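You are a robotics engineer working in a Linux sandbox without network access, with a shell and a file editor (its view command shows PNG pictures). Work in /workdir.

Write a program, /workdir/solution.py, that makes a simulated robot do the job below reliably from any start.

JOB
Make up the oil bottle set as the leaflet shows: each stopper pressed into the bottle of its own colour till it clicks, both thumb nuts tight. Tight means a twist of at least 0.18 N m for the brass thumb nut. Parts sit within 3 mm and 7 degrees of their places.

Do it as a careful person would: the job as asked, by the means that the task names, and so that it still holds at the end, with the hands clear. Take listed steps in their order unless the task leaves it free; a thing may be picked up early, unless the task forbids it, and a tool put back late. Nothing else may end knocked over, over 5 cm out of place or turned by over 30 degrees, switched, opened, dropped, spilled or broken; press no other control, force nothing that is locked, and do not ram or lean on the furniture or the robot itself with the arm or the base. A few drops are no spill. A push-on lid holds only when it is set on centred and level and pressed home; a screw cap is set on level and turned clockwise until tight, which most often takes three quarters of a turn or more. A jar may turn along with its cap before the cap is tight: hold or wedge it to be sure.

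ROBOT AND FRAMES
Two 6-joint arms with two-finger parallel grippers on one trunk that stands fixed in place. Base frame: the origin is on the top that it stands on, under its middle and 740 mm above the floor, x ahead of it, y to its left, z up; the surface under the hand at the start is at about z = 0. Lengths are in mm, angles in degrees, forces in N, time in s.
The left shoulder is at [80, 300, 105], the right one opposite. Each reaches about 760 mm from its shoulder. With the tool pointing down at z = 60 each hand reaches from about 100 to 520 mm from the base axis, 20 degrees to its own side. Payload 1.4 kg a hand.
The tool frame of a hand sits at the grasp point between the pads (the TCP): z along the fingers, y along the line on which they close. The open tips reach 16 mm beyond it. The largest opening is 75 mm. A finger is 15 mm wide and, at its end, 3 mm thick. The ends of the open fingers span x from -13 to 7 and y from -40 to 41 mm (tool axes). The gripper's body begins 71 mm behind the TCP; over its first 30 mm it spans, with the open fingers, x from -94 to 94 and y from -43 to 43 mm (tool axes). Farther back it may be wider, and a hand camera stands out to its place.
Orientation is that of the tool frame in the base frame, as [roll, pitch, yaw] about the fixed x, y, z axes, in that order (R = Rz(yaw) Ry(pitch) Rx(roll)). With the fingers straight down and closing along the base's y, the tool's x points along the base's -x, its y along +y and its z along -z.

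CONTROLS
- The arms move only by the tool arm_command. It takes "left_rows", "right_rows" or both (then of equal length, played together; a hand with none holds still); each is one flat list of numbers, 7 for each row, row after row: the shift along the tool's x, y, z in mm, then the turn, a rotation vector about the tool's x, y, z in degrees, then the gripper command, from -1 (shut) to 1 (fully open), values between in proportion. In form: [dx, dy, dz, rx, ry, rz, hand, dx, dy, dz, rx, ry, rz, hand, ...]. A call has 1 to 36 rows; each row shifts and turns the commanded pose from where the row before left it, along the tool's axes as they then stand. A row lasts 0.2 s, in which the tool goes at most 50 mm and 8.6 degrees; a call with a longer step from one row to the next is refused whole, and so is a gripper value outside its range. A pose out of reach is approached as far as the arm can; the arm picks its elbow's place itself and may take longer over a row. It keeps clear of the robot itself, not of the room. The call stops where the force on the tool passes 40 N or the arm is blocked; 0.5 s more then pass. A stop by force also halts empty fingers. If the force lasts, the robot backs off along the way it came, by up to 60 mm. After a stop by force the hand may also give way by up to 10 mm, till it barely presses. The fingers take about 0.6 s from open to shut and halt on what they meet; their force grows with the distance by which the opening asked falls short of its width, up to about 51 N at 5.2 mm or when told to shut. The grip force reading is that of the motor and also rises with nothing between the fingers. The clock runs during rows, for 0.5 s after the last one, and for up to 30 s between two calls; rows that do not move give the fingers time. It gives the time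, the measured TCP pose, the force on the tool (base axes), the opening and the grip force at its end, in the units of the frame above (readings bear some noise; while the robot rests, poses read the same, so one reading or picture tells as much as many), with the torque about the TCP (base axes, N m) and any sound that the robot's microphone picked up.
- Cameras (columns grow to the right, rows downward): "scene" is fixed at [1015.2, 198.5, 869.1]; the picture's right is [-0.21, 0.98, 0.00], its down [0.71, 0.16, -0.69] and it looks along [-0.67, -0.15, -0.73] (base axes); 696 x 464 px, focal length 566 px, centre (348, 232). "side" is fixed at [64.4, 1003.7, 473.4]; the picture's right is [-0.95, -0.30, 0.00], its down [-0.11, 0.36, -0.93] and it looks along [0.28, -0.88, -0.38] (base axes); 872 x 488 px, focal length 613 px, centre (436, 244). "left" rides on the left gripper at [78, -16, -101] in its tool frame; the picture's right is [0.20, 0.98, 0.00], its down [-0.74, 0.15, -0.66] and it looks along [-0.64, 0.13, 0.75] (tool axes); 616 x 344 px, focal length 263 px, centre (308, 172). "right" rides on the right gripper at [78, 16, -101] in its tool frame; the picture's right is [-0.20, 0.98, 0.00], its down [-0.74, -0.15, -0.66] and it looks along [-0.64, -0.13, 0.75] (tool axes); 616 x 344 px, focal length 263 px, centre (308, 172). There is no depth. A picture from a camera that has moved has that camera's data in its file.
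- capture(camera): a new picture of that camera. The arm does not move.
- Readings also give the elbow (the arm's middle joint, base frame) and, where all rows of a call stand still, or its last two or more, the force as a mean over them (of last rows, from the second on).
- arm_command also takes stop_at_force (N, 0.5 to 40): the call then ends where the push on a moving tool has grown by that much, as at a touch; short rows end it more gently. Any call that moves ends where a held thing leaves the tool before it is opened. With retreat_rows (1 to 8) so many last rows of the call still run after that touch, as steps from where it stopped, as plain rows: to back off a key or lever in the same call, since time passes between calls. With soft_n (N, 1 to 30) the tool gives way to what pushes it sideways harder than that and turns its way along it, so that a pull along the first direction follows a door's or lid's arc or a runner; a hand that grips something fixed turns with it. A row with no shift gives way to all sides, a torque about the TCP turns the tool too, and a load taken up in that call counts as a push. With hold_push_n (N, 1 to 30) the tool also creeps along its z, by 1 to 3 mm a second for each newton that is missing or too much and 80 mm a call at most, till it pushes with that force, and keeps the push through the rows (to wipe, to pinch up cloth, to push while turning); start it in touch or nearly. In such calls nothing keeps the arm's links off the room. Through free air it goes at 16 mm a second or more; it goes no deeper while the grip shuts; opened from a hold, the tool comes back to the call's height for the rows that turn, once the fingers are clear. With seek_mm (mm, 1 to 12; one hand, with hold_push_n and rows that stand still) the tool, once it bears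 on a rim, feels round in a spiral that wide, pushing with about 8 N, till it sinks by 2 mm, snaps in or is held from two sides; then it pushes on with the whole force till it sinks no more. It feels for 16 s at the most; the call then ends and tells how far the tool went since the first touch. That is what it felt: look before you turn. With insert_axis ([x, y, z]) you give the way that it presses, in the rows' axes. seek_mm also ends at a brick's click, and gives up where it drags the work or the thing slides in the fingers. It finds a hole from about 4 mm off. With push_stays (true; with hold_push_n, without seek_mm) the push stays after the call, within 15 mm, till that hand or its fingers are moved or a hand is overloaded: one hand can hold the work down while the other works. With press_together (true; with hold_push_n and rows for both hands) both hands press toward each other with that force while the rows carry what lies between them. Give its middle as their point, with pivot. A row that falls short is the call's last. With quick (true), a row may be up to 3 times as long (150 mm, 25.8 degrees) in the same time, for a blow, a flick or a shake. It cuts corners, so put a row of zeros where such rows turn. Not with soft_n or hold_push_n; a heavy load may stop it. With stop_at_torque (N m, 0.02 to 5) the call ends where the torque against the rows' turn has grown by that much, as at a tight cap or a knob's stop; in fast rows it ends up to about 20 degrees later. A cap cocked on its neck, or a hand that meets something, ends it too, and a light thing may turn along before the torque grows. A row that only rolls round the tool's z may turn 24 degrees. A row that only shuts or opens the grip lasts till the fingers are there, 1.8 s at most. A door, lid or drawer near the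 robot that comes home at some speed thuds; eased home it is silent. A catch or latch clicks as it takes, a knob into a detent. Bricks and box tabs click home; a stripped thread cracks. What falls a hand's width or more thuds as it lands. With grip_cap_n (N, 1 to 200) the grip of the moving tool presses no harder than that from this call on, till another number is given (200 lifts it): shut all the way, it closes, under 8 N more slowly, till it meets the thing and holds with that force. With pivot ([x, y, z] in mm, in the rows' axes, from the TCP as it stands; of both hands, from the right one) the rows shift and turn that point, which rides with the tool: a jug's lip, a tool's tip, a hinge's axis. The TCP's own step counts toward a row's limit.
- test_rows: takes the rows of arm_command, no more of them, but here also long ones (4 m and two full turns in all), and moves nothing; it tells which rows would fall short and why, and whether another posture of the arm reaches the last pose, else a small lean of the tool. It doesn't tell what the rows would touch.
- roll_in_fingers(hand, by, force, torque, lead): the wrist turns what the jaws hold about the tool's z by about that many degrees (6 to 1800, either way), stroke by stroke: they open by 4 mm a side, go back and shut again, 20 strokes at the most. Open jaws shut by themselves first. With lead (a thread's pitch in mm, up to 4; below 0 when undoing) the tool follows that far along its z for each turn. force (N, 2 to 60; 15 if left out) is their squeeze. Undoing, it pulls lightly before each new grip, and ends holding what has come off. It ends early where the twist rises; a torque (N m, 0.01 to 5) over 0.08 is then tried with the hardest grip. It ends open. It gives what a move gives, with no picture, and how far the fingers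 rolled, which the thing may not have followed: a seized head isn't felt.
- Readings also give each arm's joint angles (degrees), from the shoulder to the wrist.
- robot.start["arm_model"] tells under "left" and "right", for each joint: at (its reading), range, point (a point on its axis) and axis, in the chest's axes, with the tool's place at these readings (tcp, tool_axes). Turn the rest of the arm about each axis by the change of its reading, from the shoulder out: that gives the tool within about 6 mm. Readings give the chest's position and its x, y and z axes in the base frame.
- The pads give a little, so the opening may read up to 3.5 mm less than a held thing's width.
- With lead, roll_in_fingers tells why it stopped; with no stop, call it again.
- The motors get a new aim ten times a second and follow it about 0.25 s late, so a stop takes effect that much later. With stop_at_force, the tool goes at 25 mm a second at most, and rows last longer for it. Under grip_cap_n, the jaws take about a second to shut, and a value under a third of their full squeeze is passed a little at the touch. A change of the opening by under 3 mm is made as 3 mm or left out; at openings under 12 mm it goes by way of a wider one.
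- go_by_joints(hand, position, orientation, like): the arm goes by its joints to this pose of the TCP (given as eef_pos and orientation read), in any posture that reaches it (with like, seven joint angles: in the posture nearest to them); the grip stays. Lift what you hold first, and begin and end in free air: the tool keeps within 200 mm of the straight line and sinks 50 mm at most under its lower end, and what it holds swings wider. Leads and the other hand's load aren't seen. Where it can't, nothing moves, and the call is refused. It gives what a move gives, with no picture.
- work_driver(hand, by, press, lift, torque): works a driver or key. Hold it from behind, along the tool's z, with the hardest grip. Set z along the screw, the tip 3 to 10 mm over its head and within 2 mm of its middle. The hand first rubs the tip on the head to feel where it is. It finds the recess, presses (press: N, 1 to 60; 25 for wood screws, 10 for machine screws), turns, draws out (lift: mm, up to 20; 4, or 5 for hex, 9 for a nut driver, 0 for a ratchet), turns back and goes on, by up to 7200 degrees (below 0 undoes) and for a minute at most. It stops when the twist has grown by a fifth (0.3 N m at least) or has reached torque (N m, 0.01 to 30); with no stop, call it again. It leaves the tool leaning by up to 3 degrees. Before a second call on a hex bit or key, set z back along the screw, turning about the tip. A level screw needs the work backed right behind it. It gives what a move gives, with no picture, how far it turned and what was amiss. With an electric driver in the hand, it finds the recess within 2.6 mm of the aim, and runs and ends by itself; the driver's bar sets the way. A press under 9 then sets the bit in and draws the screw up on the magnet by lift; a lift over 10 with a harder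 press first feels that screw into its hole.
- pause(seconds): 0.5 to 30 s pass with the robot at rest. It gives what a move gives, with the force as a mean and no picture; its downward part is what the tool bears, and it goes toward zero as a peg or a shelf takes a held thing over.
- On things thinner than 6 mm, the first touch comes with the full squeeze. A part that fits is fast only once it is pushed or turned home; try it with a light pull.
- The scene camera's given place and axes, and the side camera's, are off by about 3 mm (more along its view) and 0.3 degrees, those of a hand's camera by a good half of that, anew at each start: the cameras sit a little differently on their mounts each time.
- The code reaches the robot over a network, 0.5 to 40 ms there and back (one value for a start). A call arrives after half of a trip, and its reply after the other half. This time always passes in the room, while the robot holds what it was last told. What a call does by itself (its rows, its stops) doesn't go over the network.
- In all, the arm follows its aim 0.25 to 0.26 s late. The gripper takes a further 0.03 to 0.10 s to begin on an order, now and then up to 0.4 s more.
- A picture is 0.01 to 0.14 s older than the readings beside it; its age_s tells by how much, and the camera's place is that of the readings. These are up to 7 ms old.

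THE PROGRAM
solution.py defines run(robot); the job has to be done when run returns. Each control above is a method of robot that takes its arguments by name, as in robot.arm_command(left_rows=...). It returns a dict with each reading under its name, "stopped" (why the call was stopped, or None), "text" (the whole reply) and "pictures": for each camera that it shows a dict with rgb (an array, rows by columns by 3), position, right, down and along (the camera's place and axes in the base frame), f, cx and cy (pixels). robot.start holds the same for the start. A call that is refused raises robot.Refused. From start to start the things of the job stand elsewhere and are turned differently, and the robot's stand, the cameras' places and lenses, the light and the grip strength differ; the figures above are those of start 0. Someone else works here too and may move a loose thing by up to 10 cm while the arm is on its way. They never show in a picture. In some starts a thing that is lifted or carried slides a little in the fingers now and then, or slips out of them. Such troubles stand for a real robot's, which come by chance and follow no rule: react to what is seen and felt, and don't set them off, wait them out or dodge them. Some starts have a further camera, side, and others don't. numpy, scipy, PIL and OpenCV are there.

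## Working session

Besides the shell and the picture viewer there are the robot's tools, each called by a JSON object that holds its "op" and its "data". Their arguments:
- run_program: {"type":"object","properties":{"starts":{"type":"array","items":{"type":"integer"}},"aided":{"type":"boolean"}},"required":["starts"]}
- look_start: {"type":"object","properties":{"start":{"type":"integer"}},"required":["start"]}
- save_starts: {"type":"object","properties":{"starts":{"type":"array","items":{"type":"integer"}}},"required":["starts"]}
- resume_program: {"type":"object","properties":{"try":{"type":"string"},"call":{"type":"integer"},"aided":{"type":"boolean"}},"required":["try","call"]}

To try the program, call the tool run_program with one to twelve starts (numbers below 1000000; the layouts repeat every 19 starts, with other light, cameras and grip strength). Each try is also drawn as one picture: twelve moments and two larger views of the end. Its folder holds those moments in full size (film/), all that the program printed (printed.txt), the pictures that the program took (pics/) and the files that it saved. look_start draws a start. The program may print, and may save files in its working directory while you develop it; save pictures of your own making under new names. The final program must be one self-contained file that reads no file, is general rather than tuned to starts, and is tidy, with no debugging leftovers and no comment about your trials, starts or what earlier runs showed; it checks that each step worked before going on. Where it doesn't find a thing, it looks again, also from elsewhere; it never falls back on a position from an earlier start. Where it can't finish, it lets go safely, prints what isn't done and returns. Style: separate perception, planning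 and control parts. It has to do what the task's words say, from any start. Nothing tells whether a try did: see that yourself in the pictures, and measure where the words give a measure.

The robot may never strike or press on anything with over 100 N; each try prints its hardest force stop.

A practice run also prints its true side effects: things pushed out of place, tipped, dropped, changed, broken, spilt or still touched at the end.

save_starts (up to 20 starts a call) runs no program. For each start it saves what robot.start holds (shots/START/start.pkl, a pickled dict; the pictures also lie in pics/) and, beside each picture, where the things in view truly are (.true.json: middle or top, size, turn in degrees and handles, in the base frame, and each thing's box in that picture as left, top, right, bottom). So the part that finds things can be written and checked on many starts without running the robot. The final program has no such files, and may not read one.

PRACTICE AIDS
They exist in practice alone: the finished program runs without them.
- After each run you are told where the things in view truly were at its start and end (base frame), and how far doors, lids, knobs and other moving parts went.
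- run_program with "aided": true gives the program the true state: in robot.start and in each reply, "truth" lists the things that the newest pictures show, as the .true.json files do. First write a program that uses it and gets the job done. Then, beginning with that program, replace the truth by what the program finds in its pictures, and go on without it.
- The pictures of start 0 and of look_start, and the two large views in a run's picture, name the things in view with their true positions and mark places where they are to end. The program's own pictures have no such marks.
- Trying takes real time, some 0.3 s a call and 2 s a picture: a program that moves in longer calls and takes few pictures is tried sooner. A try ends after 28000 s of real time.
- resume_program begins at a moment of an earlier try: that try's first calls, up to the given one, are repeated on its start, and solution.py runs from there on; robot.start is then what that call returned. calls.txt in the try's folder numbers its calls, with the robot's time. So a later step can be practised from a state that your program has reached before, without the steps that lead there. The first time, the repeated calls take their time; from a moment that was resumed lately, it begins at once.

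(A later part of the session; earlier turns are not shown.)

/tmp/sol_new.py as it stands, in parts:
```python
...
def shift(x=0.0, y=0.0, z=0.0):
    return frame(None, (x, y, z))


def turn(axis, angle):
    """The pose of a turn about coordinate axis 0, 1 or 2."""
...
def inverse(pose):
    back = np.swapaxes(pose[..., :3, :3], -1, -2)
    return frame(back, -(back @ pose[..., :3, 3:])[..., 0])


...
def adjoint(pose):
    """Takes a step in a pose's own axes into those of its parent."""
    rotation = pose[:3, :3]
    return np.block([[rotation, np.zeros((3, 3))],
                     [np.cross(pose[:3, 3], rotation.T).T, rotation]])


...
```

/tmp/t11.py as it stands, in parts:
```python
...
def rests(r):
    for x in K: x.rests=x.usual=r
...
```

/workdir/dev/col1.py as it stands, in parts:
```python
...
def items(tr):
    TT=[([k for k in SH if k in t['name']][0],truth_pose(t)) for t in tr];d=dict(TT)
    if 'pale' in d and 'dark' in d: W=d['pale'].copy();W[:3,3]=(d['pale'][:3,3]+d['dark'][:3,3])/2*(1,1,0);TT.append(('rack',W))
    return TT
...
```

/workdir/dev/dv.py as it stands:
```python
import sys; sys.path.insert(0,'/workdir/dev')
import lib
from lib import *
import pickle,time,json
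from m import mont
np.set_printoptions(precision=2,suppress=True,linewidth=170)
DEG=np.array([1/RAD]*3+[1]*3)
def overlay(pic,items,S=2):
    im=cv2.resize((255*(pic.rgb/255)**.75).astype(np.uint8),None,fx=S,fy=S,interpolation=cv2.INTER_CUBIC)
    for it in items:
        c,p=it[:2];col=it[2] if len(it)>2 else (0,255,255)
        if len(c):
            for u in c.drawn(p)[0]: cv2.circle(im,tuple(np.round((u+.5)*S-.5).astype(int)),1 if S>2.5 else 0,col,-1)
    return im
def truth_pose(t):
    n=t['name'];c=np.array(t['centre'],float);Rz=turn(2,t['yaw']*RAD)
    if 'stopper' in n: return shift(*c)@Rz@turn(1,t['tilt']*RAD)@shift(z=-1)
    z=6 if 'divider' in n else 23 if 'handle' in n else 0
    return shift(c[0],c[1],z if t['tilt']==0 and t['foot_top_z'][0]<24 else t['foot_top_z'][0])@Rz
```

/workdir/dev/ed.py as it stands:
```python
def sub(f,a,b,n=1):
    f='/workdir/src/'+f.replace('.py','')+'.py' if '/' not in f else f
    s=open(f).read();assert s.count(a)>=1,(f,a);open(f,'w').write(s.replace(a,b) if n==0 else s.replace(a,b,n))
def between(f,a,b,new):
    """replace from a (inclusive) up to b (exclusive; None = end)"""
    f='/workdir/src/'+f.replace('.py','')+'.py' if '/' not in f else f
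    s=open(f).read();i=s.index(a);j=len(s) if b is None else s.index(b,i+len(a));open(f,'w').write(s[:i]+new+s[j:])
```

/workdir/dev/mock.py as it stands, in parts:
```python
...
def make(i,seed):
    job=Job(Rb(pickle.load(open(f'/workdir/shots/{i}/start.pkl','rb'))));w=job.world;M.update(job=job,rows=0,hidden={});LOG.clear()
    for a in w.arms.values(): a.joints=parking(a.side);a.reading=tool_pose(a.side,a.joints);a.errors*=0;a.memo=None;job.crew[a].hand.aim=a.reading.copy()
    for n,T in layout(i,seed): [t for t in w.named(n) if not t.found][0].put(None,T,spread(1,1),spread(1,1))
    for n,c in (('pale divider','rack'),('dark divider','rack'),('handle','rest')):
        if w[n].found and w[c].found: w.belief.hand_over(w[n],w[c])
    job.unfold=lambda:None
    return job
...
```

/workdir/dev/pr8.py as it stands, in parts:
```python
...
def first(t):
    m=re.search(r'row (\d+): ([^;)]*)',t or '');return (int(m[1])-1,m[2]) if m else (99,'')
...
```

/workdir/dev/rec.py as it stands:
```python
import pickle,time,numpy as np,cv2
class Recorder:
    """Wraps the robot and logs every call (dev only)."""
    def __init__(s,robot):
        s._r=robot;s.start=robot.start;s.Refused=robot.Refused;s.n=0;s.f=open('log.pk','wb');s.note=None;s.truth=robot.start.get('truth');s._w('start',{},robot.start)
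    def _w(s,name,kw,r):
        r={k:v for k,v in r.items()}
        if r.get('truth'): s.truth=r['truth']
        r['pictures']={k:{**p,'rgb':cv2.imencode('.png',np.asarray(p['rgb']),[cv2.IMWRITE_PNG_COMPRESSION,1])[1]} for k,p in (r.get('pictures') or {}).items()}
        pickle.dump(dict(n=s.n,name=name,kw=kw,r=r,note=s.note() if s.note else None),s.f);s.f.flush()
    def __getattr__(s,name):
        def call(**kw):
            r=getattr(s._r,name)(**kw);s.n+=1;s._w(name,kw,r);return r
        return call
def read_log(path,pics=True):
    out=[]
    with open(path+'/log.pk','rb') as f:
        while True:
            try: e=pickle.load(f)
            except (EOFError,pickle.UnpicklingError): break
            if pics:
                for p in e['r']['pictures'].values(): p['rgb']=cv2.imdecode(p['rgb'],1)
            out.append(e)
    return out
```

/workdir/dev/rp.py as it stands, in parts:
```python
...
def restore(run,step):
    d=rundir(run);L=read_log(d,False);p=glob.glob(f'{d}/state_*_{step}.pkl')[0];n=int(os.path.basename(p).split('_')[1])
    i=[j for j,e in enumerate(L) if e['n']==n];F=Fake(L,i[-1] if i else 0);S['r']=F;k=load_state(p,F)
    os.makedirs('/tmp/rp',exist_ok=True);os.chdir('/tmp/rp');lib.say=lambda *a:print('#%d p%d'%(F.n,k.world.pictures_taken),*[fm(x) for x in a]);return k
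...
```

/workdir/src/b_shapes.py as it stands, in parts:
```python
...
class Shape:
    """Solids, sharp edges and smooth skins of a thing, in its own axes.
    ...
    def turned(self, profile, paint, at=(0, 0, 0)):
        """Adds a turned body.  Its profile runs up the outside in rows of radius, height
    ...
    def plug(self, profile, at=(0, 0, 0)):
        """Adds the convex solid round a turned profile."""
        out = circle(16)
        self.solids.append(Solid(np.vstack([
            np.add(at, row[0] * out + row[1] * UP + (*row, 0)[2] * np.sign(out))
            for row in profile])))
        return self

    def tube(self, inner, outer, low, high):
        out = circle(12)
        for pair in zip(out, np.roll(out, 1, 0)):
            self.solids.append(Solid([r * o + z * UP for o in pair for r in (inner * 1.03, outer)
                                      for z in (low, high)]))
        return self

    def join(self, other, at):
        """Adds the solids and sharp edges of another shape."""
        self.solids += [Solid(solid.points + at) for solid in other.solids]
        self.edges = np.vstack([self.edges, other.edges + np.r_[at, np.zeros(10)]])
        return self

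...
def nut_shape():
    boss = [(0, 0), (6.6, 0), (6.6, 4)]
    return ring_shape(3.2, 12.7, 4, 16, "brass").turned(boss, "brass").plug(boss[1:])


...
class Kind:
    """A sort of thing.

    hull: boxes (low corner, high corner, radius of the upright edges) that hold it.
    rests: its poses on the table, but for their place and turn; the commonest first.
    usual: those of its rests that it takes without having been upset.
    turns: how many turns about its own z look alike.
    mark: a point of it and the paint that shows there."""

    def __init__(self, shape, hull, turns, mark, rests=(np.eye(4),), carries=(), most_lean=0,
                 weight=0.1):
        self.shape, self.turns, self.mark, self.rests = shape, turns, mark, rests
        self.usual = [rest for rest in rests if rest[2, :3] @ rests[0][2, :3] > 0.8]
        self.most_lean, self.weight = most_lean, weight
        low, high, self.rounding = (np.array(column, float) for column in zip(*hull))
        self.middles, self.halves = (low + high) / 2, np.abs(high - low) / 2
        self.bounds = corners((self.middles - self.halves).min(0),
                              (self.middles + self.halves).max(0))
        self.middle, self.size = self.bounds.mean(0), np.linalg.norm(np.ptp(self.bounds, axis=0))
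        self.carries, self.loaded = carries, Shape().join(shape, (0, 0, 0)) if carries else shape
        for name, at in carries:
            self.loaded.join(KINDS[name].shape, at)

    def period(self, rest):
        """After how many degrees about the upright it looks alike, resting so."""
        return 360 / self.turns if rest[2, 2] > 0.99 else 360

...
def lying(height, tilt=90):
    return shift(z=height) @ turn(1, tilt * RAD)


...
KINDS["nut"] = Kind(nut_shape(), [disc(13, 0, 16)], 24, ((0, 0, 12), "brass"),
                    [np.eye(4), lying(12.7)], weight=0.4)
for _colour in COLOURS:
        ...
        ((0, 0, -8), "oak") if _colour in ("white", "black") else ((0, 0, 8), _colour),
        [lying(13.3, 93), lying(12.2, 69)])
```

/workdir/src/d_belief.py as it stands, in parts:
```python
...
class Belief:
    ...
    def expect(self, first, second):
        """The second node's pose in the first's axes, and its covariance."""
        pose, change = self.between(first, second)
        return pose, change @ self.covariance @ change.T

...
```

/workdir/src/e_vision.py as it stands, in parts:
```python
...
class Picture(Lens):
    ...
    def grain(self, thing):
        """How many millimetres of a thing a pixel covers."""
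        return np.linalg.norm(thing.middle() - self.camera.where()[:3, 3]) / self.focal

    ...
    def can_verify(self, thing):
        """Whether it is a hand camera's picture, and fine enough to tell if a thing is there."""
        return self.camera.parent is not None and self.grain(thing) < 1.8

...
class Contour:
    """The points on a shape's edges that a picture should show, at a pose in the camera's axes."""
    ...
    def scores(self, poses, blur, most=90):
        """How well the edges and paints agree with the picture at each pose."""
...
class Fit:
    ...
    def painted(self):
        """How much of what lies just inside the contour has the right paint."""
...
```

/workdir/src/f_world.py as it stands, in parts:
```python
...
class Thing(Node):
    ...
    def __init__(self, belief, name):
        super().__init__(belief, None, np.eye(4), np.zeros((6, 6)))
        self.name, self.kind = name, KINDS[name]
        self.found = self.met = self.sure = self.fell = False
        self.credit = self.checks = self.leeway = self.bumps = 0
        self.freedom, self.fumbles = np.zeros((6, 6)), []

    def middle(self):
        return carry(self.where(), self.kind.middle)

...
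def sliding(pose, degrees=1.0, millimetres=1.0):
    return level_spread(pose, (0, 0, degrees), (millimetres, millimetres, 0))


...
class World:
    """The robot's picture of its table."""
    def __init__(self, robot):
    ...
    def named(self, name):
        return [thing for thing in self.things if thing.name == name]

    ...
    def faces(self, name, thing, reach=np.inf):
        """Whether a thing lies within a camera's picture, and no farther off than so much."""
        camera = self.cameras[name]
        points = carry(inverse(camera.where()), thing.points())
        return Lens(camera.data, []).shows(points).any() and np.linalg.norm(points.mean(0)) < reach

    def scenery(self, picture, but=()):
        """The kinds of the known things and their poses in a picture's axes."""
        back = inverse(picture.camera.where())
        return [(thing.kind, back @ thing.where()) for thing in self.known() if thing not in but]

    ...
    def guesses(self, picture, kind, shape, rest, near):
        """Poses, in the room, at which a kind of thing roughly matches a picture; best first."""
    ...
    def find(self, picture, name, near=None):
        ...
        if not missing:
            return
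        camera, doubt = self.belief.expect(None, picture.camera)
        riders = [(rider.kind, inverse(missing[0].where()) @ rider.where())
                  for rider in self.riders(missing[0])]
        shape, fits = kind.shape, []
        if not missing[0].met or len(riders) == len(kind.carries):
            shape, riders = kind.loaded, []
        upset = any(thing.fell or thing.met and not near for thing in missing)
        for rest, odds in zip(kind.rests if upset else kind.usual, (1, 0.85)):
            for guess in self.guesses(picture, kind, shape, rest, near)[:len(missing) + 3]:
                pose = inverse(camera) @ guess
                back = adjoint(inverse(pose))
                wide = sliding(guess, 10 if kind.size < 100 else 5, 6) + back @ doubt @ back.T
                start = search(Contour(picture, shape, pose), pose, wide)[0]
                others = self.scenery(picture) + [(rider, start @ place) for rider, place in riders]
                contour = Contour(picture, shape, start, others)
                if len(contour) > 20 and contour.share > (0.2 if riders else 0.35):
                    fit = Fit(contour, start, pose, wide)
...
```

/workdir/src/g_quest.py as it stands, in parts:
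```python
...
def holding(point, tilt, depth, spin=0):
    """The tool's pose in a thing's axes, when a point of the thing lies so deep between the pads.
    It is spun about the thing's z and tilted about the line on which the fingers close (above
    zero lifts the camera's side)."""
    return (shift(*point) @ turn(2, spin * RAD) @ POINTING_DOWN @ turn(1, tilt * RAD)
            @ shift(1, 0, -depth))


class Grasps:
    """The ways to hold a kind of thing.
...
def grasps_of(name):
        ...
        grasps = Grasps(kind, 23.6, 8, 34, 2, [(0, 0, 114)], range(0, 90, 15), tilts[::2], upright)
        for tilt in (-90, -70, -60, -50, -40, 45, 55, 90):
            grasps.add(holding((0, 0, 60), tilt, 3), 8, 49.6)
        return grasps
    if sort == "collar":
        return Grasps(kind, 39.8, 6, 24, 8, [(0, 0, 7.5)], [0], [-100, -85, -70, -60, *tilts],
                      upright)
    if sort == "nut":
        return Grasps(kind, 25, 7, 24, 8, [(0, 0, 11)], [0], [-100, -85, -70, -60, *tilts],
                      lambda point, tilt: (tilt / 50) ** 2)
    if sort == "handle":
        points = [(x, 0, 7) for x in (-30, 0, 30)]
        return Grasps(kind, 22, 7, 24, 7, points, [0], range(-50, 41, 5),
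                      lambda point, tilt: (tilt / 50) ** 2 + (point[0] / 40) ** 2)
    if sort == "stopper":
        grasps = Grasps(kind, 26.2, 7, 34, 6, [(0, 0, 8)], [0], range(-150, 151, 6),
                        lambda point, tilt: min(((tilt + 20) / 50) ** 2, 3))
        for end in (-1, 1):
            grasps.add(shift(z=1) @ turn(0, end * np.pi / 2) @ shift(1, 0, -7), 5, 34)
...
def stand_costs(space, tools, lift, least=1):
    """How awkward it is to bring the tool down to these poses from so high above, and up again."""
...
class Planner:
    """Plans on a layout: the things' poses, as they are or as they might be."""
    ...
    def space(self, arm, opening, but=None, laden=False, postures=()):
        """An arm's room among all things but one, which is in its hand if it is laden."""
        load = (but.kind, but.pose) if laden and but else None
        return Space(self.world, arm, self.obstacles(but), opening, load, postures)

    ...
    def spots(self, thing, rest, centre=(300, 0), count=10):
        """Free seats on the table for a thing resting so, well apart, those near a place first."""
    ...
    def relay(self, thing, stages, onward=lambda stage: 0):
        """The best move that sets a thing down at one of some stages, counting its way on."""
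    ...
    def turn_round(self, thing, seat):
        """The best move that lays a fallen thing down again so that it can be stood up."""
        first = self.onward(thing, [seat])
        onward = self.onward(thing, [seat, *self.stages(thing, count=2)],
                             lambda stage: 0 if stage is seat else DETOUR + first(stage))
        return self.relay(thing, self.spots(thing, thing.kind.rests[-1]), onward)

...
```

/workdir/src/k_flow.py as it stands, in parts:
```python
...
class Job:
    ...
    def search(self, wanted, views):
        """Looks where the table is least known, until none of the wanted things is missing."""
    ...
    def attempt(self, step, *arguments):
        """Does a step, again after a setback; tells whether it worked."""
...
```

View /workdir/v/a.jpg

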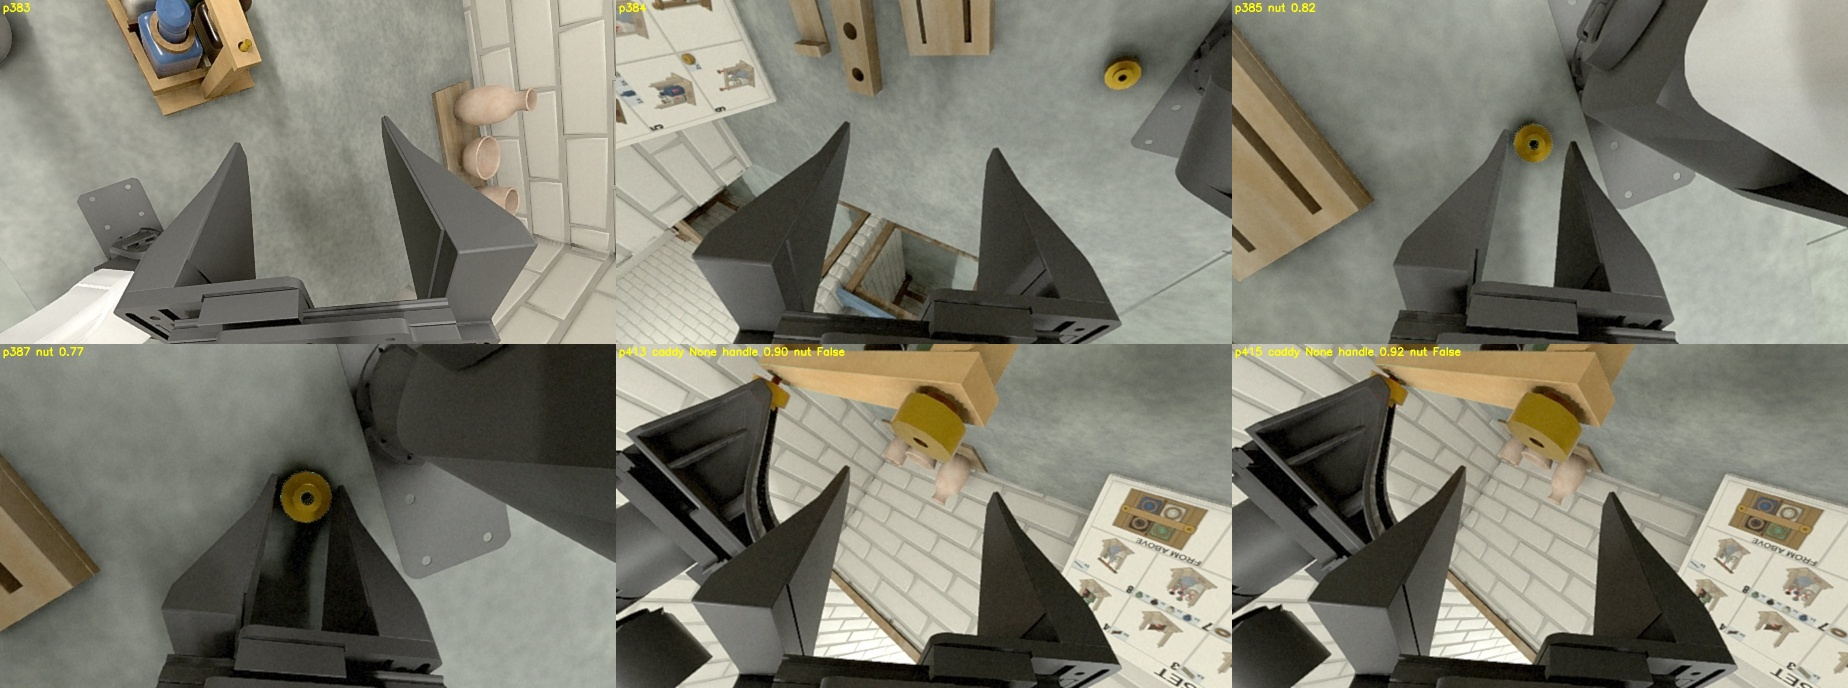

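```bash
cd /workdir; python - <<'E'
import sys; sys.path.insert(0,'dev')
from ed import *
between('b_shapes','def nut_shape():','def stopper_shape','''def nut_shape():
    boss, wheel = [(6.6, 0), (6.6, 4)], [(12.7, 4), (12.7, 16)]
    profile = [(3.2, 8), (3.2, 0), *boss, *wheel, (3.2, 16), (3.2, 8)]
    return Shape().turned(profile, "brass").tube(3.2, 12.7, 4, 16).plug(boss)


''')
E
cat > /tmp/t14.py <<'E'
import sys;sys.path.insert(0,'/workdir/dev')
from rp import *
run,step,name,last=sys.argv[1],sys.argv[2],sys.argv[3],int(sys.argv[4])
k=restore(run,step);w=k.world;lib.say=lambda *a:None
R=eval(sys.argv[5])
_l=World.look
def look(s,names,*f,**kw):
    r=_l(s,names,*f,**kw)
    if s.pictures_taken>=last: raise SystemExit
    for p in s.pictures:
        for t in s.named(name):
            if t.found and t.parent is None and p.can_verify(t) and s.faces([n for n,c in s.cameras.items() if c is p.camera][0],t):
                t.found=False;out=[]
                camera,doubt=s.belief.expect(None,p.camera);kind=t.kind
                for rest in R:
                    best=(0,)
                    for guess in s.guesses(p,kind,kind.shape,rest,(*t.middle()[:2],25))[:3]:
                        pose=inverse(camera)@guess;back=adjoint(inverse(pose))
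                        wide=sliding(guess,10,6)+back@doubt@back.T
                        start=search(Contour(p,kind.shape,pose),pose,wide)[0]
                        c=Contour(p,kind.shape,start,s.scenery(p))
                        if len(c)>20 and c.share>.35:
                            fit=Fit(c,start,pose,wide);sc=c.scores(fit.pose[None],1)[0]
                            best=max(best,(sc*fit.matched*c.share**.3,sc,fit.matched,fit.painted()))
                    out.append(' '.join('%.2f'%v for v in best).ljust(19))
                t.found=True
                print('p%d'%s.pictures_taken,'grain %.2f'%p.grain(t),' | '.join(out),flush=True)
    return r
World.look=look
k.attempt(k.complete,k.seats[int(step)])
E
R="[np.eye(4),lying(16,180),lying(12.7)]"
(python /tmp/t14.py 047_start1010 16 nut 470 "$R" > /tmp/o1.txt 2>&1 &  python /tmp/t14.py 047_start1013 16 nut 600 "$R" > /tmp/o2.txt 2>&1; wait); tail -40 /tmp/o1.txt; echo; tail -50 /tmp/o2.txt
```

```text
p374 grain 0.76 1.20 1.50 0.81 0.94 | 0.55 1.05 0.53 0.95 | 0.44 0.91 0.52 0.63
p375 grain 0.61 1.09 1.42 0.77 0.82 | 0.47 0.94 0.51 0.81 | 0.33 0.83 0.40 0.68
p376 grain 0.55 1.28 1.52 0.84 0.94 | 0.49 0.94 0.53 0.97 | 0.35 0.88 0.40 0.77
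p377 grain 0.52 1.20 1.39 0.86 0.84 | 0.46 1.01 0.46 0.85 | 0.24 0.65 0.36 0.54
Setback: the left arm was stopped in row 10 (left hand): the held thing left the tool; the commanded pose is now the measured one
p382 grain 1.64 0.00                | 0.00                | 0.00               
p384 grain 1.17 1.06 1.36 0.78 0.91 | 1.07 1.25 0.85 0.93 | 0.61 1.10 0.56 0.89
p385 grain 0.69 1.37 1.57 0.87 0.98 | 1.29 1.36 0.95 1.00 | 0.42 0.80 0.52 0.81
p386 grain 0.60 1.26 1.46 0.86 0.92 | 1.36 1.38 0.99 0.98 | 0.38 0.76 0.50 0.85
p387 grain 0.53 1.25 1.53 0.82 0.95 | 1.28 1.35 0.94 0.99 | 0.37 0.84 0.45 0.90
p391 grain 0.68 1.38 1.55 0.89 0.99 | 1.13 1.33 0.85 1.00 | 0.38 0.82 0.46 0.88
Setback: the right arm was held up on its way
Traceback (most recent call last):
  File "/tmp/t14.py", line 30, in <module>
    k.attempt(k.complete,k.seats[int(step)])
    ~~~~~~~~~^^^^^^^^^^^^^^^^^^^^^^^^^^^^^^^
  File "/workdir/src/k_flow.py", line 252, in attempt
    self.clear_away()
    ~~~~~~~~~~~~~~~^^
  File "/workdir/src/k_flow.py", line 242, in clear_away
    self.world.look([name], self.world["caddy"], nudges=(0, 3, 12, 45))
    ~~~~~~~~~~~~~~~^^^^^^^^^^^^^^^^^^^^^^^^^^^^^^^^^^^^^^^^^^^^^^^^^^^^
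  File "/tmp/t14.py", line 8, in look
    r=_l(s,names,*f,**kw)
  File "/workdir/dev/dbg.py", line 12, in look
    S['w']=s;r=_look(s,names,*focus,**k);os.makedirs('ov',exist_ok=True)
               ~~~~~^^^^^^^^^^^^^^^^^^^^
  File "/workdir/src/f_world.py", line 293, in look
    self.pictures, verdicts = [self.photograph(name) for name in names], {}
                               ~~~~~~~~~~~~~~~^^^^^^
  File "/workdir/src/f_world.py", line 148, in photograph
    picture = camera.develop(self.robot.capture(camera=name)["pictures"][name])
                             ~~~~~~~~~~~~~~~~~~^^^^^^^^^^^^^
  File "/workdir/dev/rp.py", line 11, in call
    e=s.L[s.i];assert e['name']==name,(e['name'],name,s.i);r=dict(e['r'])
                      ^^^^^^^^^^^^^^^
AssertionError: ('arm_command', 'capture', 1044)

Setback: the left arm was stopped in row 10 (left hand): the held thing left the tool; the commanded pose is now the measured one
p453 grain 1.70 1.26 1.29 0.98 0.90 | 1.20 1.27 0.94 0.90 | 0.91 1.11 0.82 0.88
p454 grain 0.78 0.52 0.87 0.60 0.43 | 0.88 1.07 0.82 0.61 | 0.39 0.76 0.51 0.44
p455 grain 0.59 0.65 1.02 0.63 0.69 | 0.97 1.24 0.78 0.90 | 0.37 0.85 0.44 0.58
p456 grain 0.53 0.30 0.67 0.45 0.52 | 0.76 1.00 0.76 0.58 | 0.14 0.40 0.34 0.44
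p459 grain 0.53 0.40 0.71 0.56 0.51 | 0.70 1.02 0.68 0.60 | 0.15 0.43 0.35 0.37
p462 grain 0.51 0.39 0.64 0.60 0.42 | 0.56 0.81 0.69 0.34 | 0.17 0.42 0.39 0.43
Traceback (most recent call last):
  File "/tmp/t14.py", line 30, in <module>
    k.attempt(k.complete,k.seats[int(step)])
    ~~~~~~~~~^^^^^^^^^^^^^^^^^^^^^^^^^^^^^^^
  File "/workdir/src/k_flow.py", line 254, in attempt
    step(*arguments)
    ~~~~^^^^^^^^^^^^
  File "/workdir/src/k_flow.py", line 219, in complete
    self.fill(seat)
    ~~~~~~~~~^^^^^^
  File "/workdir/src/k_flow.py", line 186, in fill
    worker, thing, goal = self.fetch(
                          ~~~~~~~~~~^
  File "/workdir/src/k_flow.py", line 92, in fetch
    worker.take(move)
    ~~~~~~~~~~~^^^^^^
  File "/workdir/src/j_job.py", line 168, in take
    hold = self.reach(move)
  File "/workdir/src/j_job.py", line 119, in reach
    return self.approach(move)
           ~~~~~~~~~~~~~^^^^^^
  File "/workdir/src/j_job.py", line 135, in approach
    if not self.sight(*thing.carriers()[-1:], thing)[-1]:
           ~~~~~~~~~~^^^^^^^^^^^^^^^^^^^^^^^^^^^^^^^
  File "/workdir/src/j_job.py", line 80, in sight
    others = world.look(far, *things, extras=extras, nudges=nudges)
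  File "/tmp/t14.py", line 8, in look
    r=_l(s,names,*f,**kw)
  File "/workdir/dev/dbg.py", line 12, in look
    S['w']=s;r=_look(s,names,*focus,**k);os.makedirs('ov',exist_ok=True)
               ~~~~~^^^^^^^^^^^^^^^^^^^^
  File "/workdir/src/f_world.py", line 293, in look
    self.pictures, verdicts = [self.photograph(name) for name in names], {}
                               ~~~~~~~~~~~~~~~^^^^^^
  File "/workdir/src/f_world.py", line 148, in photograph
    picture = camera.develop(self.robot.capture(camera=name)["pictures"][name])
                             ~~~~~~~~~~~~~~~~~~^^^^^^^^^^^^^
  File "/workdir/dev/rp.py", line 11, in call
    e=s.L[s.i];assert e['name']==name,(e['name'],name,s.i);r=dict(e['r'])
                      ^^^^^^^^^^^^^^^
AssertionError: ('arm_command', 'capture', 1232)
```

```bash
cd /workdir; cat dev/mock.py dev/cfg.py; sed -n 60,213p src/g_plan.py
```

```text
"""mock.py "[(layout,seed),...]" : the whole flow on a kinematic mock with perfect perception"""
from dv import *
import types,os
LAY=pickle.load(open('/workdir/dev/lay.pkl','rb'))
LOG=[];lib.DEG=DEG
def say(*a):
    if a: LOG.append(' '.join('['+' '.join('%.0f'%v for v in x)+']' if isinstance(x,np.ndarray) else str(x) for x in a))
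lib.say=say;lib.print=lambda *a:None
def gap(n,T,lay):
    b=KINDS[n].balls;p=carry(T,b[:,:3])
    return min([(KINDS[m].distance(carry(inverse(U),p))-b[:,3]/1.1).min() for m,U in lay]+[999])
def okplace(n,T,others):
    c=carry(T,KINDS[n].middle)[:2];r=np.linalg.norm(c-np.array([(60,300),(60,-300),(0,0)]),axis=1)
    big=90*(n=='caddy')
    return np.linalg.norm(np.maximum(np.abs(np.abs(c-(60,0))-(0,300))-(36,104),0))>38+big and r[2]>95+big and r[:2].min()<575 and 40+big<c[0]<590 and abs(c[1])<670 and gap(n,T,others)>(12 if 'stopper' in n or n=='nut' else 18)
def layout(i,seed):
    lay=list(LAY[i]);rnd=np.random.default_rng([i,seed])
    if seed:
        d=shift(rnd.uniform(-15,15),rnd.uniform(-50,50));lay=[(n,d@T) for n,T in lay]
    for n in {n for n in KINDS if n.split()[-1] in('bottle','stopper')}|{'collar','nut'}:
        while sum(m==n for m,_ in lay)<{'collar':4,'nut':2}.get(n,1):
            T=shift(rnd.uniform(100,500),rnd.uniform(-400,400))@KINDS[n].rests[0]
            if okplace(n,T,lay): lay.append((n,T))
    if seed:
        for k,(n,T) in enumerate(lay):
            if n.split()[-1] in('bottle','collar','nut','stopper','caddy'):
                for _ in range(60):
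                    U=moved(T,(*rnd.uniform(-100,100,2),0));U[:3,:3]=turn(2,rnd.uniform(0,6.3))[:3,:3]@U[:3,:3]
                    if okplace(n,U,lay[:k]+lay[k+1:]): lay[k]=(n,U);break
    return lay
class Rb:
    class Refused(Exception): pass
    def __init__(s,st): s.start=st
FIT=types.SimpleNamespace(matched=.9);M={}
def send(h,joints,width=None,**o):
    joints=np.array(joints);a=h.arm;w=h.world
    if not np.isfinite(joints).all(): raise Setback('out of reach')
    h.width=float(np.clip(h.width if width is None else width,0,75));k=M['job'].crew[a];M['rows']+=len(joints)+3
    load=k.load();a.opening=h.width if h.width else (k.width or 0)
    J=np.vstack([a.joints,joints]);J=np.vstack([np.linspace(p,q,int(joint_distance(p,q)/(2.5*RAD))+2)[1:] for p,q in zip(J[:-1],J[1:])])
    if len(J)>3 and 'grip_cap_n' not in o:
        work=load or (M.get('at') if k.low else None)
        sp=Planner(w).space(a,a.opening,work,bool(load) and not k.low and J[0] is not None and M.get('travel',False),[w.partner(a).joints])
        g=sp.gaps(J[::2]);own=room_to_itself(a.side,J,round(a.opening)).min()
        if g[:,:-1].min()<-4 or own<-5: say('!!TOUCH',a.name,'%.0f own %.0f'%(g[:,:-1].min(),own),'ball',g[:,:-1].min(0).argmin(),'low',k.low,tool_pose(a.side,J[::2][g[:,:-1].min(1).argmin()])[:3,3])
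    a.joints=joints[-1];a.reading=tool_pose(a.side,a.joints);a.memo=None;h.aim=a.reading.copy();return True
Hand.send=send;Hand.led=lambda h,j,push=0:j+0*np.multiply.outer(push,np.zeros(6));lib.STICKING=lib.STICKING*0
_tr=Hand.travel
def travel(h,*a,**k):
    M['travel']=True
    try: _tr(h,*a,**k)
    finally: M['travel']=False
Hand.travel=travel
_ap=Worker.approach
def approach(k,move): M['at']=move.thing;return _ap(k,move)
Worker.approach=approach
def look(w,names,*focus,**k): w.pictures_taken+=len(names);w.pictures=[None];return [t not in M['hidden'] and FIT for t in focus]
World.look=look;World.recheck=lambda w,n,t,e=2:bool(look(w,[n],t))
def inspect(j,name):
    j.world.pictures_taken+=1
    for t in j.world.things:
        if not t.found and t in M['hidden']: t.put(None,M['hidden'].pop(t),spread(1,1),spread(1,1))
Job.inspect=inspect;Job.survey=lambda j:j.look_round();Worker.press=lambda k:True
def tighten(s): s.grip(200);s.hand.glide(s.joints(0,s.span/2));return None
Screwing.tighten=tighten
World.note_inside=World.note_bump=World.note_touch=lambda *a:None
def lower(s,end,step):
    s.hand.glide(s.worker.line(s.tool(),s.height(),max(end,-0.5),step))
Insertion.lower=lower
def make(i,seed):
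    job=Job(Rb(pickle.load(open(f'/workdir/shots/{i}/start.pkl','rb'))));w=job.world;M.update(job=job,rows=0,hidden={});LOG.clear()
    for a in w.arms.values(): a.joints=parking(a.side);a.reading=tool_pose(a.side,a.joints);a.errors*=0;a.memo=None;job.crew[a].hand.aim=a.reading.copy()
    for n,T in layout(i,seed): [t for t in w.named(n) if not t.found][0].put(None,T,spread(1,1),spread(1,1))
    for n,c in (('pale divider','rack'),('dark divider','rack'),('handle','rest')):
        if w[n].found and w[c].found: w.belief.hand_over(w[n],w[c])
    job.unfold=lambda:None
    return job
def one(a):
    t0=time.process_time();job=make(*a[:2])
    if len(a)>2: exec(open('/workdir/dev/mishap.py').read(),globals());mishap(job,*a[2:])
    try: job.perform();job.attempt(job.leave)
    except Exception:
        import traceback;say('SETBACK CRASH',traceback.format_exc()[-600:])
    os.makedirs('/tmp/mock',exist_ok=True);open('/tmp/mock/%s.txt'%'_'.join(map(str,a)),'w').write('\n'.join(l for l in LOG if not l.startswith('  ') and not l.startswith('gripped')))
    C=collections.Counter(l[8:58] if l.startswith('SETB') else l.split()[0] for l in LOG if l.startswith(('SETB','!!','winding')))
    moves=[l.split() for l in LOG if l.startswith('== ') and 'fasten' not in l]
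    return '%s %s %.0fs %dmin moves %d worst %.0f %s'%(a,'ok' if not job.open_seats() else 'FAIL '+job.open_seats()[0].name,time.process_time()-t0,M['rows']/300,len(moves),max([float(m[m.index('to')-1]) for m in moves],default=0),dict(C) or '')
if __name__=='__main__':
    import multiprocessing as mp
    with mp.Pool(2,maxtasksperchild=1) as p:
        for r in p.imap(one,eval(sys.argv[1])): print(r,flush=True)
MOVE=True;STEPS=None
            rows = np.flatnonzero(((lowest < most) & (highest > least)).all(1))
            row, ball = np.nonzero(((low[rows] < most) & (high[rows] > least)).all(2))
            return rows[row], ball

        for kind, back, bounds in self.obstacles:
            at = near(bounds)
            gaps[at] = np.minimum(gaps[at], kind.distance(carry(back, middles[at])) - radii[at[1]])
        for balls in self.balls:
            at = near(np.vstack([balls[:, :3] - balls[:, 3:], balls[:, :3] + balls[:, 3:]]))
            apart = (cdist(middles[at], balls[:, :3]) - balls[:, 3]).min(1)
            gaps[at] = np.minimum(gaps[at], apart - radii[at[1]] - 10)
        if self.work:
            kind, pose = self.work
            pose = self.arm.tool_at(joints) @ pose if self.load else pose
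            apart = kind.distance(carry(inverse(pose), middles[:, :LINK_COUNT]))
            gaps[:, :LINK_COUNT] = np.minimum(gaps[:, :LINK_COUNT], apart - radii[:LINK_COUNT])
        own = np.concatenate([np.tile(foot_balls(self.arm.side)[:, :3], (len(joints), 1, 1)),
                              middles[:, :5]], 1)
        bulk = LINK_COUNT + np.flatnonzero(self.held[:, 3] > 4)
        apart = np.linalg.norm(middles[:, bulk, None] - own[:, None], axis=-1).min(-1)
        gaps[:, bulk] = np.minimum(gaps[:, bulk], apart - radii[bulk] - 36)
        return np.c_[gaps, 4 + 2 * room_to_itself(self.arm.side, joints, self.opening)]

    def lean(self, joints):
        """By how much the load leans from upright."""
        return np.arccos(np.clip(self.arm.tool_at(joints)[..., 2, :3] @ self.load[1][:3, 2], -1, 1))


def joint_distance(first, second):
    return np.linalg.norm((first - second) * JOINT_WEIGHTS, axis=-1)


LIFTS = np.array([(0, -1, 0, 0, 0, 0), (0, 0, -1, 0, 0, 0), (0, -1, 0.7, 0, 0, 0),
                  (0, -0.4, -0.8, 1.2, 0, 0)])


def within_range(joints, room=0.1 * RAD):
    return np.clip(joints, JOINT_LOW + room, JOINT_HIGH - room)


def stations(ends, count, width, random):
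    """Joint angles that a way might pass: some lifted off its ends, and some at random."""
    lifts = np.vstack([LIFTS * size * RAD for size in (5, 11, 19, 30)])
    part = np.clip(random.uniform(-0.3, 1.3, (count, 1)), 0, 1)
    scatter = random.normal(size=(count, 6)) * random.uniform(0, width * RAD, (count, 1))
    scatter += LIFTS[random.integers(0, 4, count)] * random.uniform(0, 2 * width * RAD, (count, 1))
    return within_range(np.vstack([ends[0] + lifts, ends[1] + lifts,
                                   ends[0] + (ends[1] - ends[0]) * part + scatter]), 1.5 * RAD)


def shortest_way(want, nodes):
    """The shortest way from the first node to the second, by way of others, that lacks no room."""
    lengths = joint_distance(nodes[:, None], nodes)
    costs, checked = lengths + 0.08, set()
    for _ in range(100):
        total, before = dijkstra(costs, indices=0, return_predecessors=True)
        if not np.isfinite(total[1]):
            break
        route = [1]
        while route[0] != 0:
            route.insert(0, before[route[0]])
        for edge in sorted(set(zip(route[:-1], route[1:])) - checked):
            joints = np.linspace(*nodes[list(edge)], int(lengths[edge] / STRIDE) + 3)
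            lack = want(joints)
            if lack.max() > 0:
                away = joint_distance(nodes, joints[lack.argmax()])
                costs += 0.15 * (away[:, None] + away < 1.02 * lengths)
                costs[edge] = costs[edge[::-1]] = np.inf
                break
            checked.add(edge)
        else:
            return nodes[route[1:]]
    return None


def free_parts(want, starts, targets):
    """What part of each straight line in joint space can be gone before room is lacking."""
    strides = STRIDE / np.maximum(joint_distance(starts, targets), STRIDE)
    gone, going = np.zeros(len(starts)), np.ones(len(starts), bool)
    while going.any():
        ahead = np.minimum(gone + strides, 1)
        going[going] = want((starts + (targets - starts) * ahead[:, None])[going]) <= 0
        gone[going] = ahead[going]
        going &= gone < 1
    return gone


def winding_way(want, ends, random):
    """A way that is found by growing chains of joint angles from both ends, till two meet."""
    trees = [[ends[:1]], [ends[1:]]]
    for own, other in [trees, trees[::-1]] * 20:
        tips, aims = (np.array([chain[-1] for chain in tree]) for tree in (own, other))
        meet = np.argsort(joint_distance(aims[:, None], tips).min(1)
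                          * random.uniform(1, 3, len(aims)))[:6]
        scatter = random.normal(size=(40, 6)) * (np.ptp(ends, axis=0) / 2 + 35 * RAD)
        targets = np.vstack([aims[meet], ends.mean(0) + scatter])
        nearest = joint_distance(targets[:, None], tips).argmin(1)
        starts, level = tips[nearest], slice(-20, None)
        targets[level, 3] = starts[level, 1:4].sum(1) - targets[level, 1:3].sum(1)
        targets[level, 4] = starts[level, 4]
        gone = free_parts(want, starts, targets)
        for k in np.flatnonzero(gone[:len(meet)] == 1):
            chain = np.vstack([own[nearest[k]], other[meet[k]][::-1]])
            chain = chain if own is trees[0] else chain[::-1]
            way = shortest_way(want, np.vstack([ends, chain[1:-1]]))
            return chain[1:] if way is None else way
        reached = starts + (targets - starts) * 0.8 * gone[:, None]
        own += [np.vstack([own[nearest[k]], reached[k]])
                for k in np.flatnonzero(joint_distance(starts, reached) > STRIDE)]
    return None


def find_way(space, start, goal):
    """Waypoints in joint space that lead to the goal with room to spare; None if none is found."""
    ends = np.array([start, goal])
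    at_ends = space.gaps(ends)
    at_ends = np.minimum(at_ends - 1, at_ends * 0.8)
    least_room = min(joint_room(ends).min(), 0) - 0.1 * RAD
    most_lean = max(space.most_lean, space.lean(ends).max() + 2 * RAD) if space.most_lean else 0

    def lacking(margin, joints):
        """How much room is lacking at each of these joint angles; near the ends less will do."""
        away = joint_distance(joints[:, None], ends)[..., None] / RAD
        lack = (np.minimum(margin, (at_ends + 0.6 * away).min(1)) - space.gaps(joints)).max(1)
        lack = np.maximum(lack, (least_room - joint_room(joints)) / RAD)
        return np.maximum(lack, (space.lean(joints) - most_lean) / RAD) if most_lean else lack

    for margin, count, width in ((22, 0, 0), (22, 200, 14), (15, 600, 25), (9, 900, 30),
                                 (4, 999, 15)):
        want, nodes = functools.partial(lacking, margin), stations(ends, count, width, space.random)
        way = shortest_way(want, np.vstack([ends, nodes[lacking(margin + 4, nodes) < 0][:160]]))
        if way is None and margin < 12:
            way = winding_way(want, ends, space.random)
            say("winding", margin, None if way is None else len(way))
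        if way is not None:
            return way
    return None


def parking(side):
    """Joint angles at which an arm is high out of the other one's way."""
    return np.array([20 * side, -25, -25, -10, 0, 0]) * RAD


def facing(side, place):
    """Joint angles at which the hand's camera roughly faces a place on the table."""
    ahead, aside = place[0] - 60, place[1] - 300 * side
    return np.array([np.arctan2(aside, max(ahead, 60)), (np.hypot(ahead, aside) - 380) / 400,
                     0.1, -0.4, 0, 0])


def lookout(side):
    """Joint angles from which the hand's camera overlooks its side of the table."""
    return np.array([10 * side, -46, 16, -4, -30 * side, 90 * side]) * RAD
```

```bash
cd /workdir; cat dev/mishap.py; python - <<'E'
import sys; sys.path.insert(0,'dev')
from ed import *
between('b_shapes','    rests: its poses on the table','    turns: how many','''    rests: its poses on the table, but for their place and turn; the commonest first.
    odds: for each rest, how much a good fit counts.
''')
sub('b_shapes','''    def __init__(self, shape, hull, turns, mark, rests=(np.eye(4),), carries=(), most_lean=0,
                 weight=0.1):
        self.shape, self.turns, self.mark, self.rests = shape, turns, mark, rests
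        self.usual = [rest for rest in rests if rest[2, :3] @ rests[0][2, :3] > 0.8]
        self.most_lean, self.weight = most_lean, weight
''','''    def __init__(self, shape, hull, turns, mark, rests=(np.eye(4),), carries=(), most_lean=0,
                 weight=0.1, odds=(1, 0.85, 0.85)):
        self.shape, self.turns, self.mark, self.rests = shape, turns, mark, rests
        self.most_lean, self.weight, self.odds = most_lean, weight, odds
''')
sub('b_shapes','''    def period(self, rest):''','''    def is_upset(self, pose):
        """Whether it lies otherwise than it does if it hasn't fallen."""
        return abs(pose[2, 2] - self.rests[0][2, 2]) > 0.6

    def period(self, rest):''')
sub('b_shapes','return 360 / self.turns if rest[2, 2] > 0.99 else 360','return 360 / self.turns if abs(rest[2, 2]) > 0.99 else 360')
sub('b_shapes','[np.eye(4), lying(12.7)], weight=0.4)','[np.eye(4), lying(12.2), lying(16, 180)], weight=0.4, odds=(1, 0.85, 1.5))')
sub('b_shapes','[lying(13.3, 93), lying(12.2, 69)])','[lying(13.3, 93), lying(12.2, 69), lying(18, 180)])')
sub('f_world','''        upset = any(thing.fell or thing.met and not near for thing in missing)
        for rest, odds in zip(kind.rests if upset else kind.usual, (1, 0.85)):
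''','''        upset = any(thing.fell or thing.met and (kind.is_upset(thing.pose) or not near)
                    for thing in missing)
        for rest, odds in zip(kind.rests, kind.odds):
            if kind.is_upset(rest) and not upset:
                continue
''')
sub('g_quest','''        return Grasps(kind, 25, 7, 24, 8, [(0, 0, 11)], [0], [-100, -85, -70, -60, *tilts],
                      lambda point, tilt: (tilt / 50) ** 2)
''','''        grasps = Grasps(kind, 25, 7, 24, 8, [(0, 0, 11)], [0], [-100, -85, -70, -60, *tilts],
                        lambda point, tilt: (tilt / 50) ** 2)
        for tilt in (-45, -40, -35, -20, 35, 40, 45):
            grasps.add(holding((0, 0, 5), 180 + tilt, 8), 1, 25)
        return grasps
''')
sub('g_quest','''        return self.relay(thing, self.spots(thing, thing.kind.rests[-1]), onward)''','''        on_side = min(thing.kind.rests, key=lambda rest: abs(rest[2, 2]))
        return self.relay(thing, self.spots(thing, on_side), onward)''')
E
grep -n "usual" src/*.py
```

```text
def mishap(job,*specs):
    todo=dict(zip(specs[::2],specs[1::2]));rnd=np.random.default_rng(len(str(specs)));base=Hand.travel
    def travel(h,path,*a):
        k=job.crew[h.arm];t=k.load();key=t and next((n for n in todo if n in t.name),None)
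        if not key: return base(h,path,*a)
        w=job.world;others=[(o.name,o.where()) for o in w.known() if o is not t and o.parent is None];rest=t.kind.rests[todo.pop(key)]
        for r in np.arange(10,300,.5):
            T=shift(*(t.middle()[:2]+rnd.normal(size=2)*r))@turn(2,rnd.uniform(0,6.3))@rest
            if okplace(t.name,T,others): break
        M['hidden'][t]=T;h.arm.opening=0;k.width=50;say('DROP',t.name,T[:3,3]);h.width=0;raise Setback('dropped')
    Hand.travel=travel
    _send=Hand.send
    def send(h,j,width=None,**o):
        k=job.crew[h.arm];gone=k.load() in M['hidden'];r=_send(h,j,width,**o)
        if gone: h.arm.opening=0
        return r
    Hand.send=send
src/e_vision.py:341:        usual = np.median(self.tones, 0) if self.tones else np.zeros(3)
src/e_vision.py:342:        grey = tones[np.abs(tones[:, 1:] - usual[1:]).max(1) < (0.08 if self.tones else 0.22)]
src/e_vision.py:346:        return np.float32(usual if self.tones else (4.8, 0, 0))
```

```bash
cd /workdir; time python dev/mock.py "[(3,1,'nut',2),(5,0,'nut',2),(7,1,'stopper',2),(11,0,'nut',1)]"; for f in 3_1_nut_2 5_0_nut_2 7_1_stopper_2 11_0_nut_1; do echo $f; grep -A6 DROP /tmp/mock/$f.txt | cut -c1-150; done
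```

```text
(3, 1, 'nut', 2) FAIL nut 112s 28min moves 20 worst 27 {'dropped': 1, 'no way found to take the next part to its place': 7}
(5, 0, 'nut', 2) FAIL nut 93s 26min moves 18 worst 21 {'dropped': 1, 'no way found to take the next part to its place': 7}
(7, 1, 'stopper', 2) FAIL green stopper 341s 19min moves 14 worst 21 {'dropped': 1, 'no way found to take the next part to its place': 13}
(11, 0, 'nut', 1) ok 92s 30min moves 19 worst 21 {'dropped': 1}
3_1_nut_2
DROP nut [459 -58 16]
SETBACK dropped
== nut left 18.9 to None [370 20 0] hold [35 15 -131 -2 -2 18]
== nut left 3.6 to caddy [-82 0 203] hold [31 -18 117 2 -4 17]
== fasten nut left 9.5 110.0
SETBACK no way found to take the next part to its place
SETBACK no way found to take the next part to its place
5_0_nut_2
DROP nut [512 417 16]
SETBACK dropped
== nut left 3.9 to caddy [-82 0 203] hold [23 -18 103 1 -4 18]
== fasten nut left 9.0 119.99999999999999
SETBACK no way found to take the next part to its place
SETBACK no way found to take the next part to its place
SETBACK no way found to take the next part to its place
7_1_stopper_2
DROP green stopper [243 41 18]
SETBACK dropped
stand [210 80 0] -100.00000000000001
SETBACK no way found to take the next part to its place
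stand [210 80 0] -100.00000000000001
SETBACK no way found to take the next part to its place
stand [210 80 0] -100.00000000000001
11_0_nut_1
DROP nut [390 480 12]
SETBACK dropped
== nut right 3.9 to caddy [-82 0 203] hold [27 -21 102 1 -5 17]
== fasten nut left 9.0 119.99999999999999
== nut left 8.5 to caddy [82 0 203] hold [0 -70 0 -8 0 13]
== fasten nut right 9.9 105.0
real	7m17.514s
user	10m31.548s
sys	0m7.992s
```

```bash
cd /workdir; sed -n 1,60p src/g_plan.py; cat > /tmp/t15.py <<'E'
import sys;sys.path.insert(0,'/workdir/dev')
from mock import *
job=make(5,0);w=job.world;t=w['nut'];P=Planner(w,{t:shift(300,0,0)})
for arm in w.arms.values():
  for pos in ((300,0),(350,200),(450,300),(250,100)):
    sp=P.space(arm,32,t);out=[]
    for tilt in range(-70,71,5):
        tools=shift(*pos,0)@turn(2,np.arange(24)*15*RAD)@holding((0,0,11.5),tilt,8)
        c=stand_costs(sp,tools,24);
        if np.isfinite(c.min()): out.append('%d:%.0f(%d)'%(tilt,c.min(),np.isfinite(c).sum()))
    print(arm.name,pos,' '.join(out))
  break
E
python /tmp/t15.py
```

```text
# ======================================================================
# Planning: room to move in, and ways through it
# ======================================================================
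FAR = 45.0
STRIDE = 1.5 * RAD
JOINT_WEIGHTS = np.array([1.0, 1.0, 0.9, 0.6, 0.5, 0.35])


class Space:
    """The room that an arm has, with its fingers so far open and a load (kind, pose in the tool).

    Obstacles are pairs of kind and pose.  The other arm is in any of some postures, or parked."""

    def __init__(self, world, arm, obstacles, opening, load=None, postures=()):
        self.arm, self.load, self.opening = arm, load, round(opening)
        self.random = np.random.default_rng(world.pictures_taken)
        self.most_lean = load[0].most_lean * RAD if load else 0
        self.held = hand_balls(arm.side, self.opening)
        self.tips = LINK_COUNT + np.flatnonzero(self.held[:, 2] > -10)
        if load:
            balls = load[0].balls
            self.held = np.vstack([self.held, np.c_[carry(load[1], balls[:, :3]), balls[:, 3]]])
        self.obstacles = [(kind, inverse(pose), carry(pose, kind.bounds))
                          for kind, pose in obstacles]
        other = world.partner(arm)
        self.balls = [MAST, foot_balls(other.side)]
        for joints in postures if len(postures) else [parking(other.side)]:
            balls = world.robot_balls(other, joints)
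            self.balls.append(np.vstack([balls[:LINK_COUNT], balls[LINK_COUNT::2] + (0, 0, 0, 15)]))
        self.low, self.high = world.fence()
        self.work = load if load and load[0].size > 150 else None

    def around(self, kind, pose):
        """From now on the arm's links keep clear of a thing that the hand is to hold there."""
        self.work = (kind, pose) if kind.size > 150 else None
        return self

    def clearance(self, joints):
        """How far the arm stays from everything at these readings, up to FAR."""
        shape, joints = joints.shape[:-1], joints.reshape(-1, 6)
        result = np.full(len(joints), -99.0)
        usable = np.flatnonzero(joint_room(joints) > 0)
        for part in np.array_split(usable, len(usable) // 500 + 1) if len(usable) else ():
            result[part] = self.gaps(joints[part]).min(1)
        return np.minimum(result, FAR).reshape(shape)

    def gaps(self, joints):
        """The clearance of each ball of the arm, for each set of readings."""
        middles, radii = arm_balls(self.arm.side, self.arm.bent(joints), self.held)
        middles = carry(self.arm.base(), middles)
        gaps = middles[..., 2] - radii
        gaps[:, self.tips] += 10
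        walls = np.minimum(middles[..., :2] - self.low, self.high - middles[..., :2]).min(-1)
        gaps = np.minimum(gaps, walls - radii + 15)
        low, high = middles - (radii + FAR)[:, None], middles + (radii + FAR)[:, None]
        lowest, highest = low.min(1), high.max(1)

        def near(points):
            least, most = points.min(0), points.max(0)
            rows = np.flatnonzero(((lowest < most) & (highest > least)).all(1))
left (300, 0) -45:3(13) -40:1(14) -35:1(14) -30:1(14) -25:1(14) -20:1(15) -15:1(16) -10:1(16) -5:1(16) 0:1(16) 5:1(16) 10:1(16) 15:1(12) 20:1(11) 25:1(10) 30:1(9) 35:6(8)
left (350, 200) -45:3(12) -40:1(13) -35:1(14) -30:1(14) -25:1(14) -20:1(15) -15:1(15) -10:1(16) -5:1(16) 0:1(16) 5:1(17) 10:1(17) 15:1(17) 20:1(18) 25:1(15) 30:1(12) 35:6(11)
left (450, 300) -45:3(13) -40:1(13) -35:1(13) -30:1(15) -25:1(15) -20:1(15) -15:1(15) -10:1(15) -5:1(17) 0:1(17) 5:1(17) 10:1(17) 15:1(12) 20:1(10) 25:1(8) 30:1(8) 35:6(8)
left (250, 100) -45:3(12) -40:1(13) -35:1(13) -30:1(14) -25:1(15) -20:1(15) -15:1(15) -10:1(16) -5:1(17) 0:1(17) 5:1(17) 10:1(17) 15:1(17) 20:1(18) 25:1(18) 30:1(16) 35:6(14)
```

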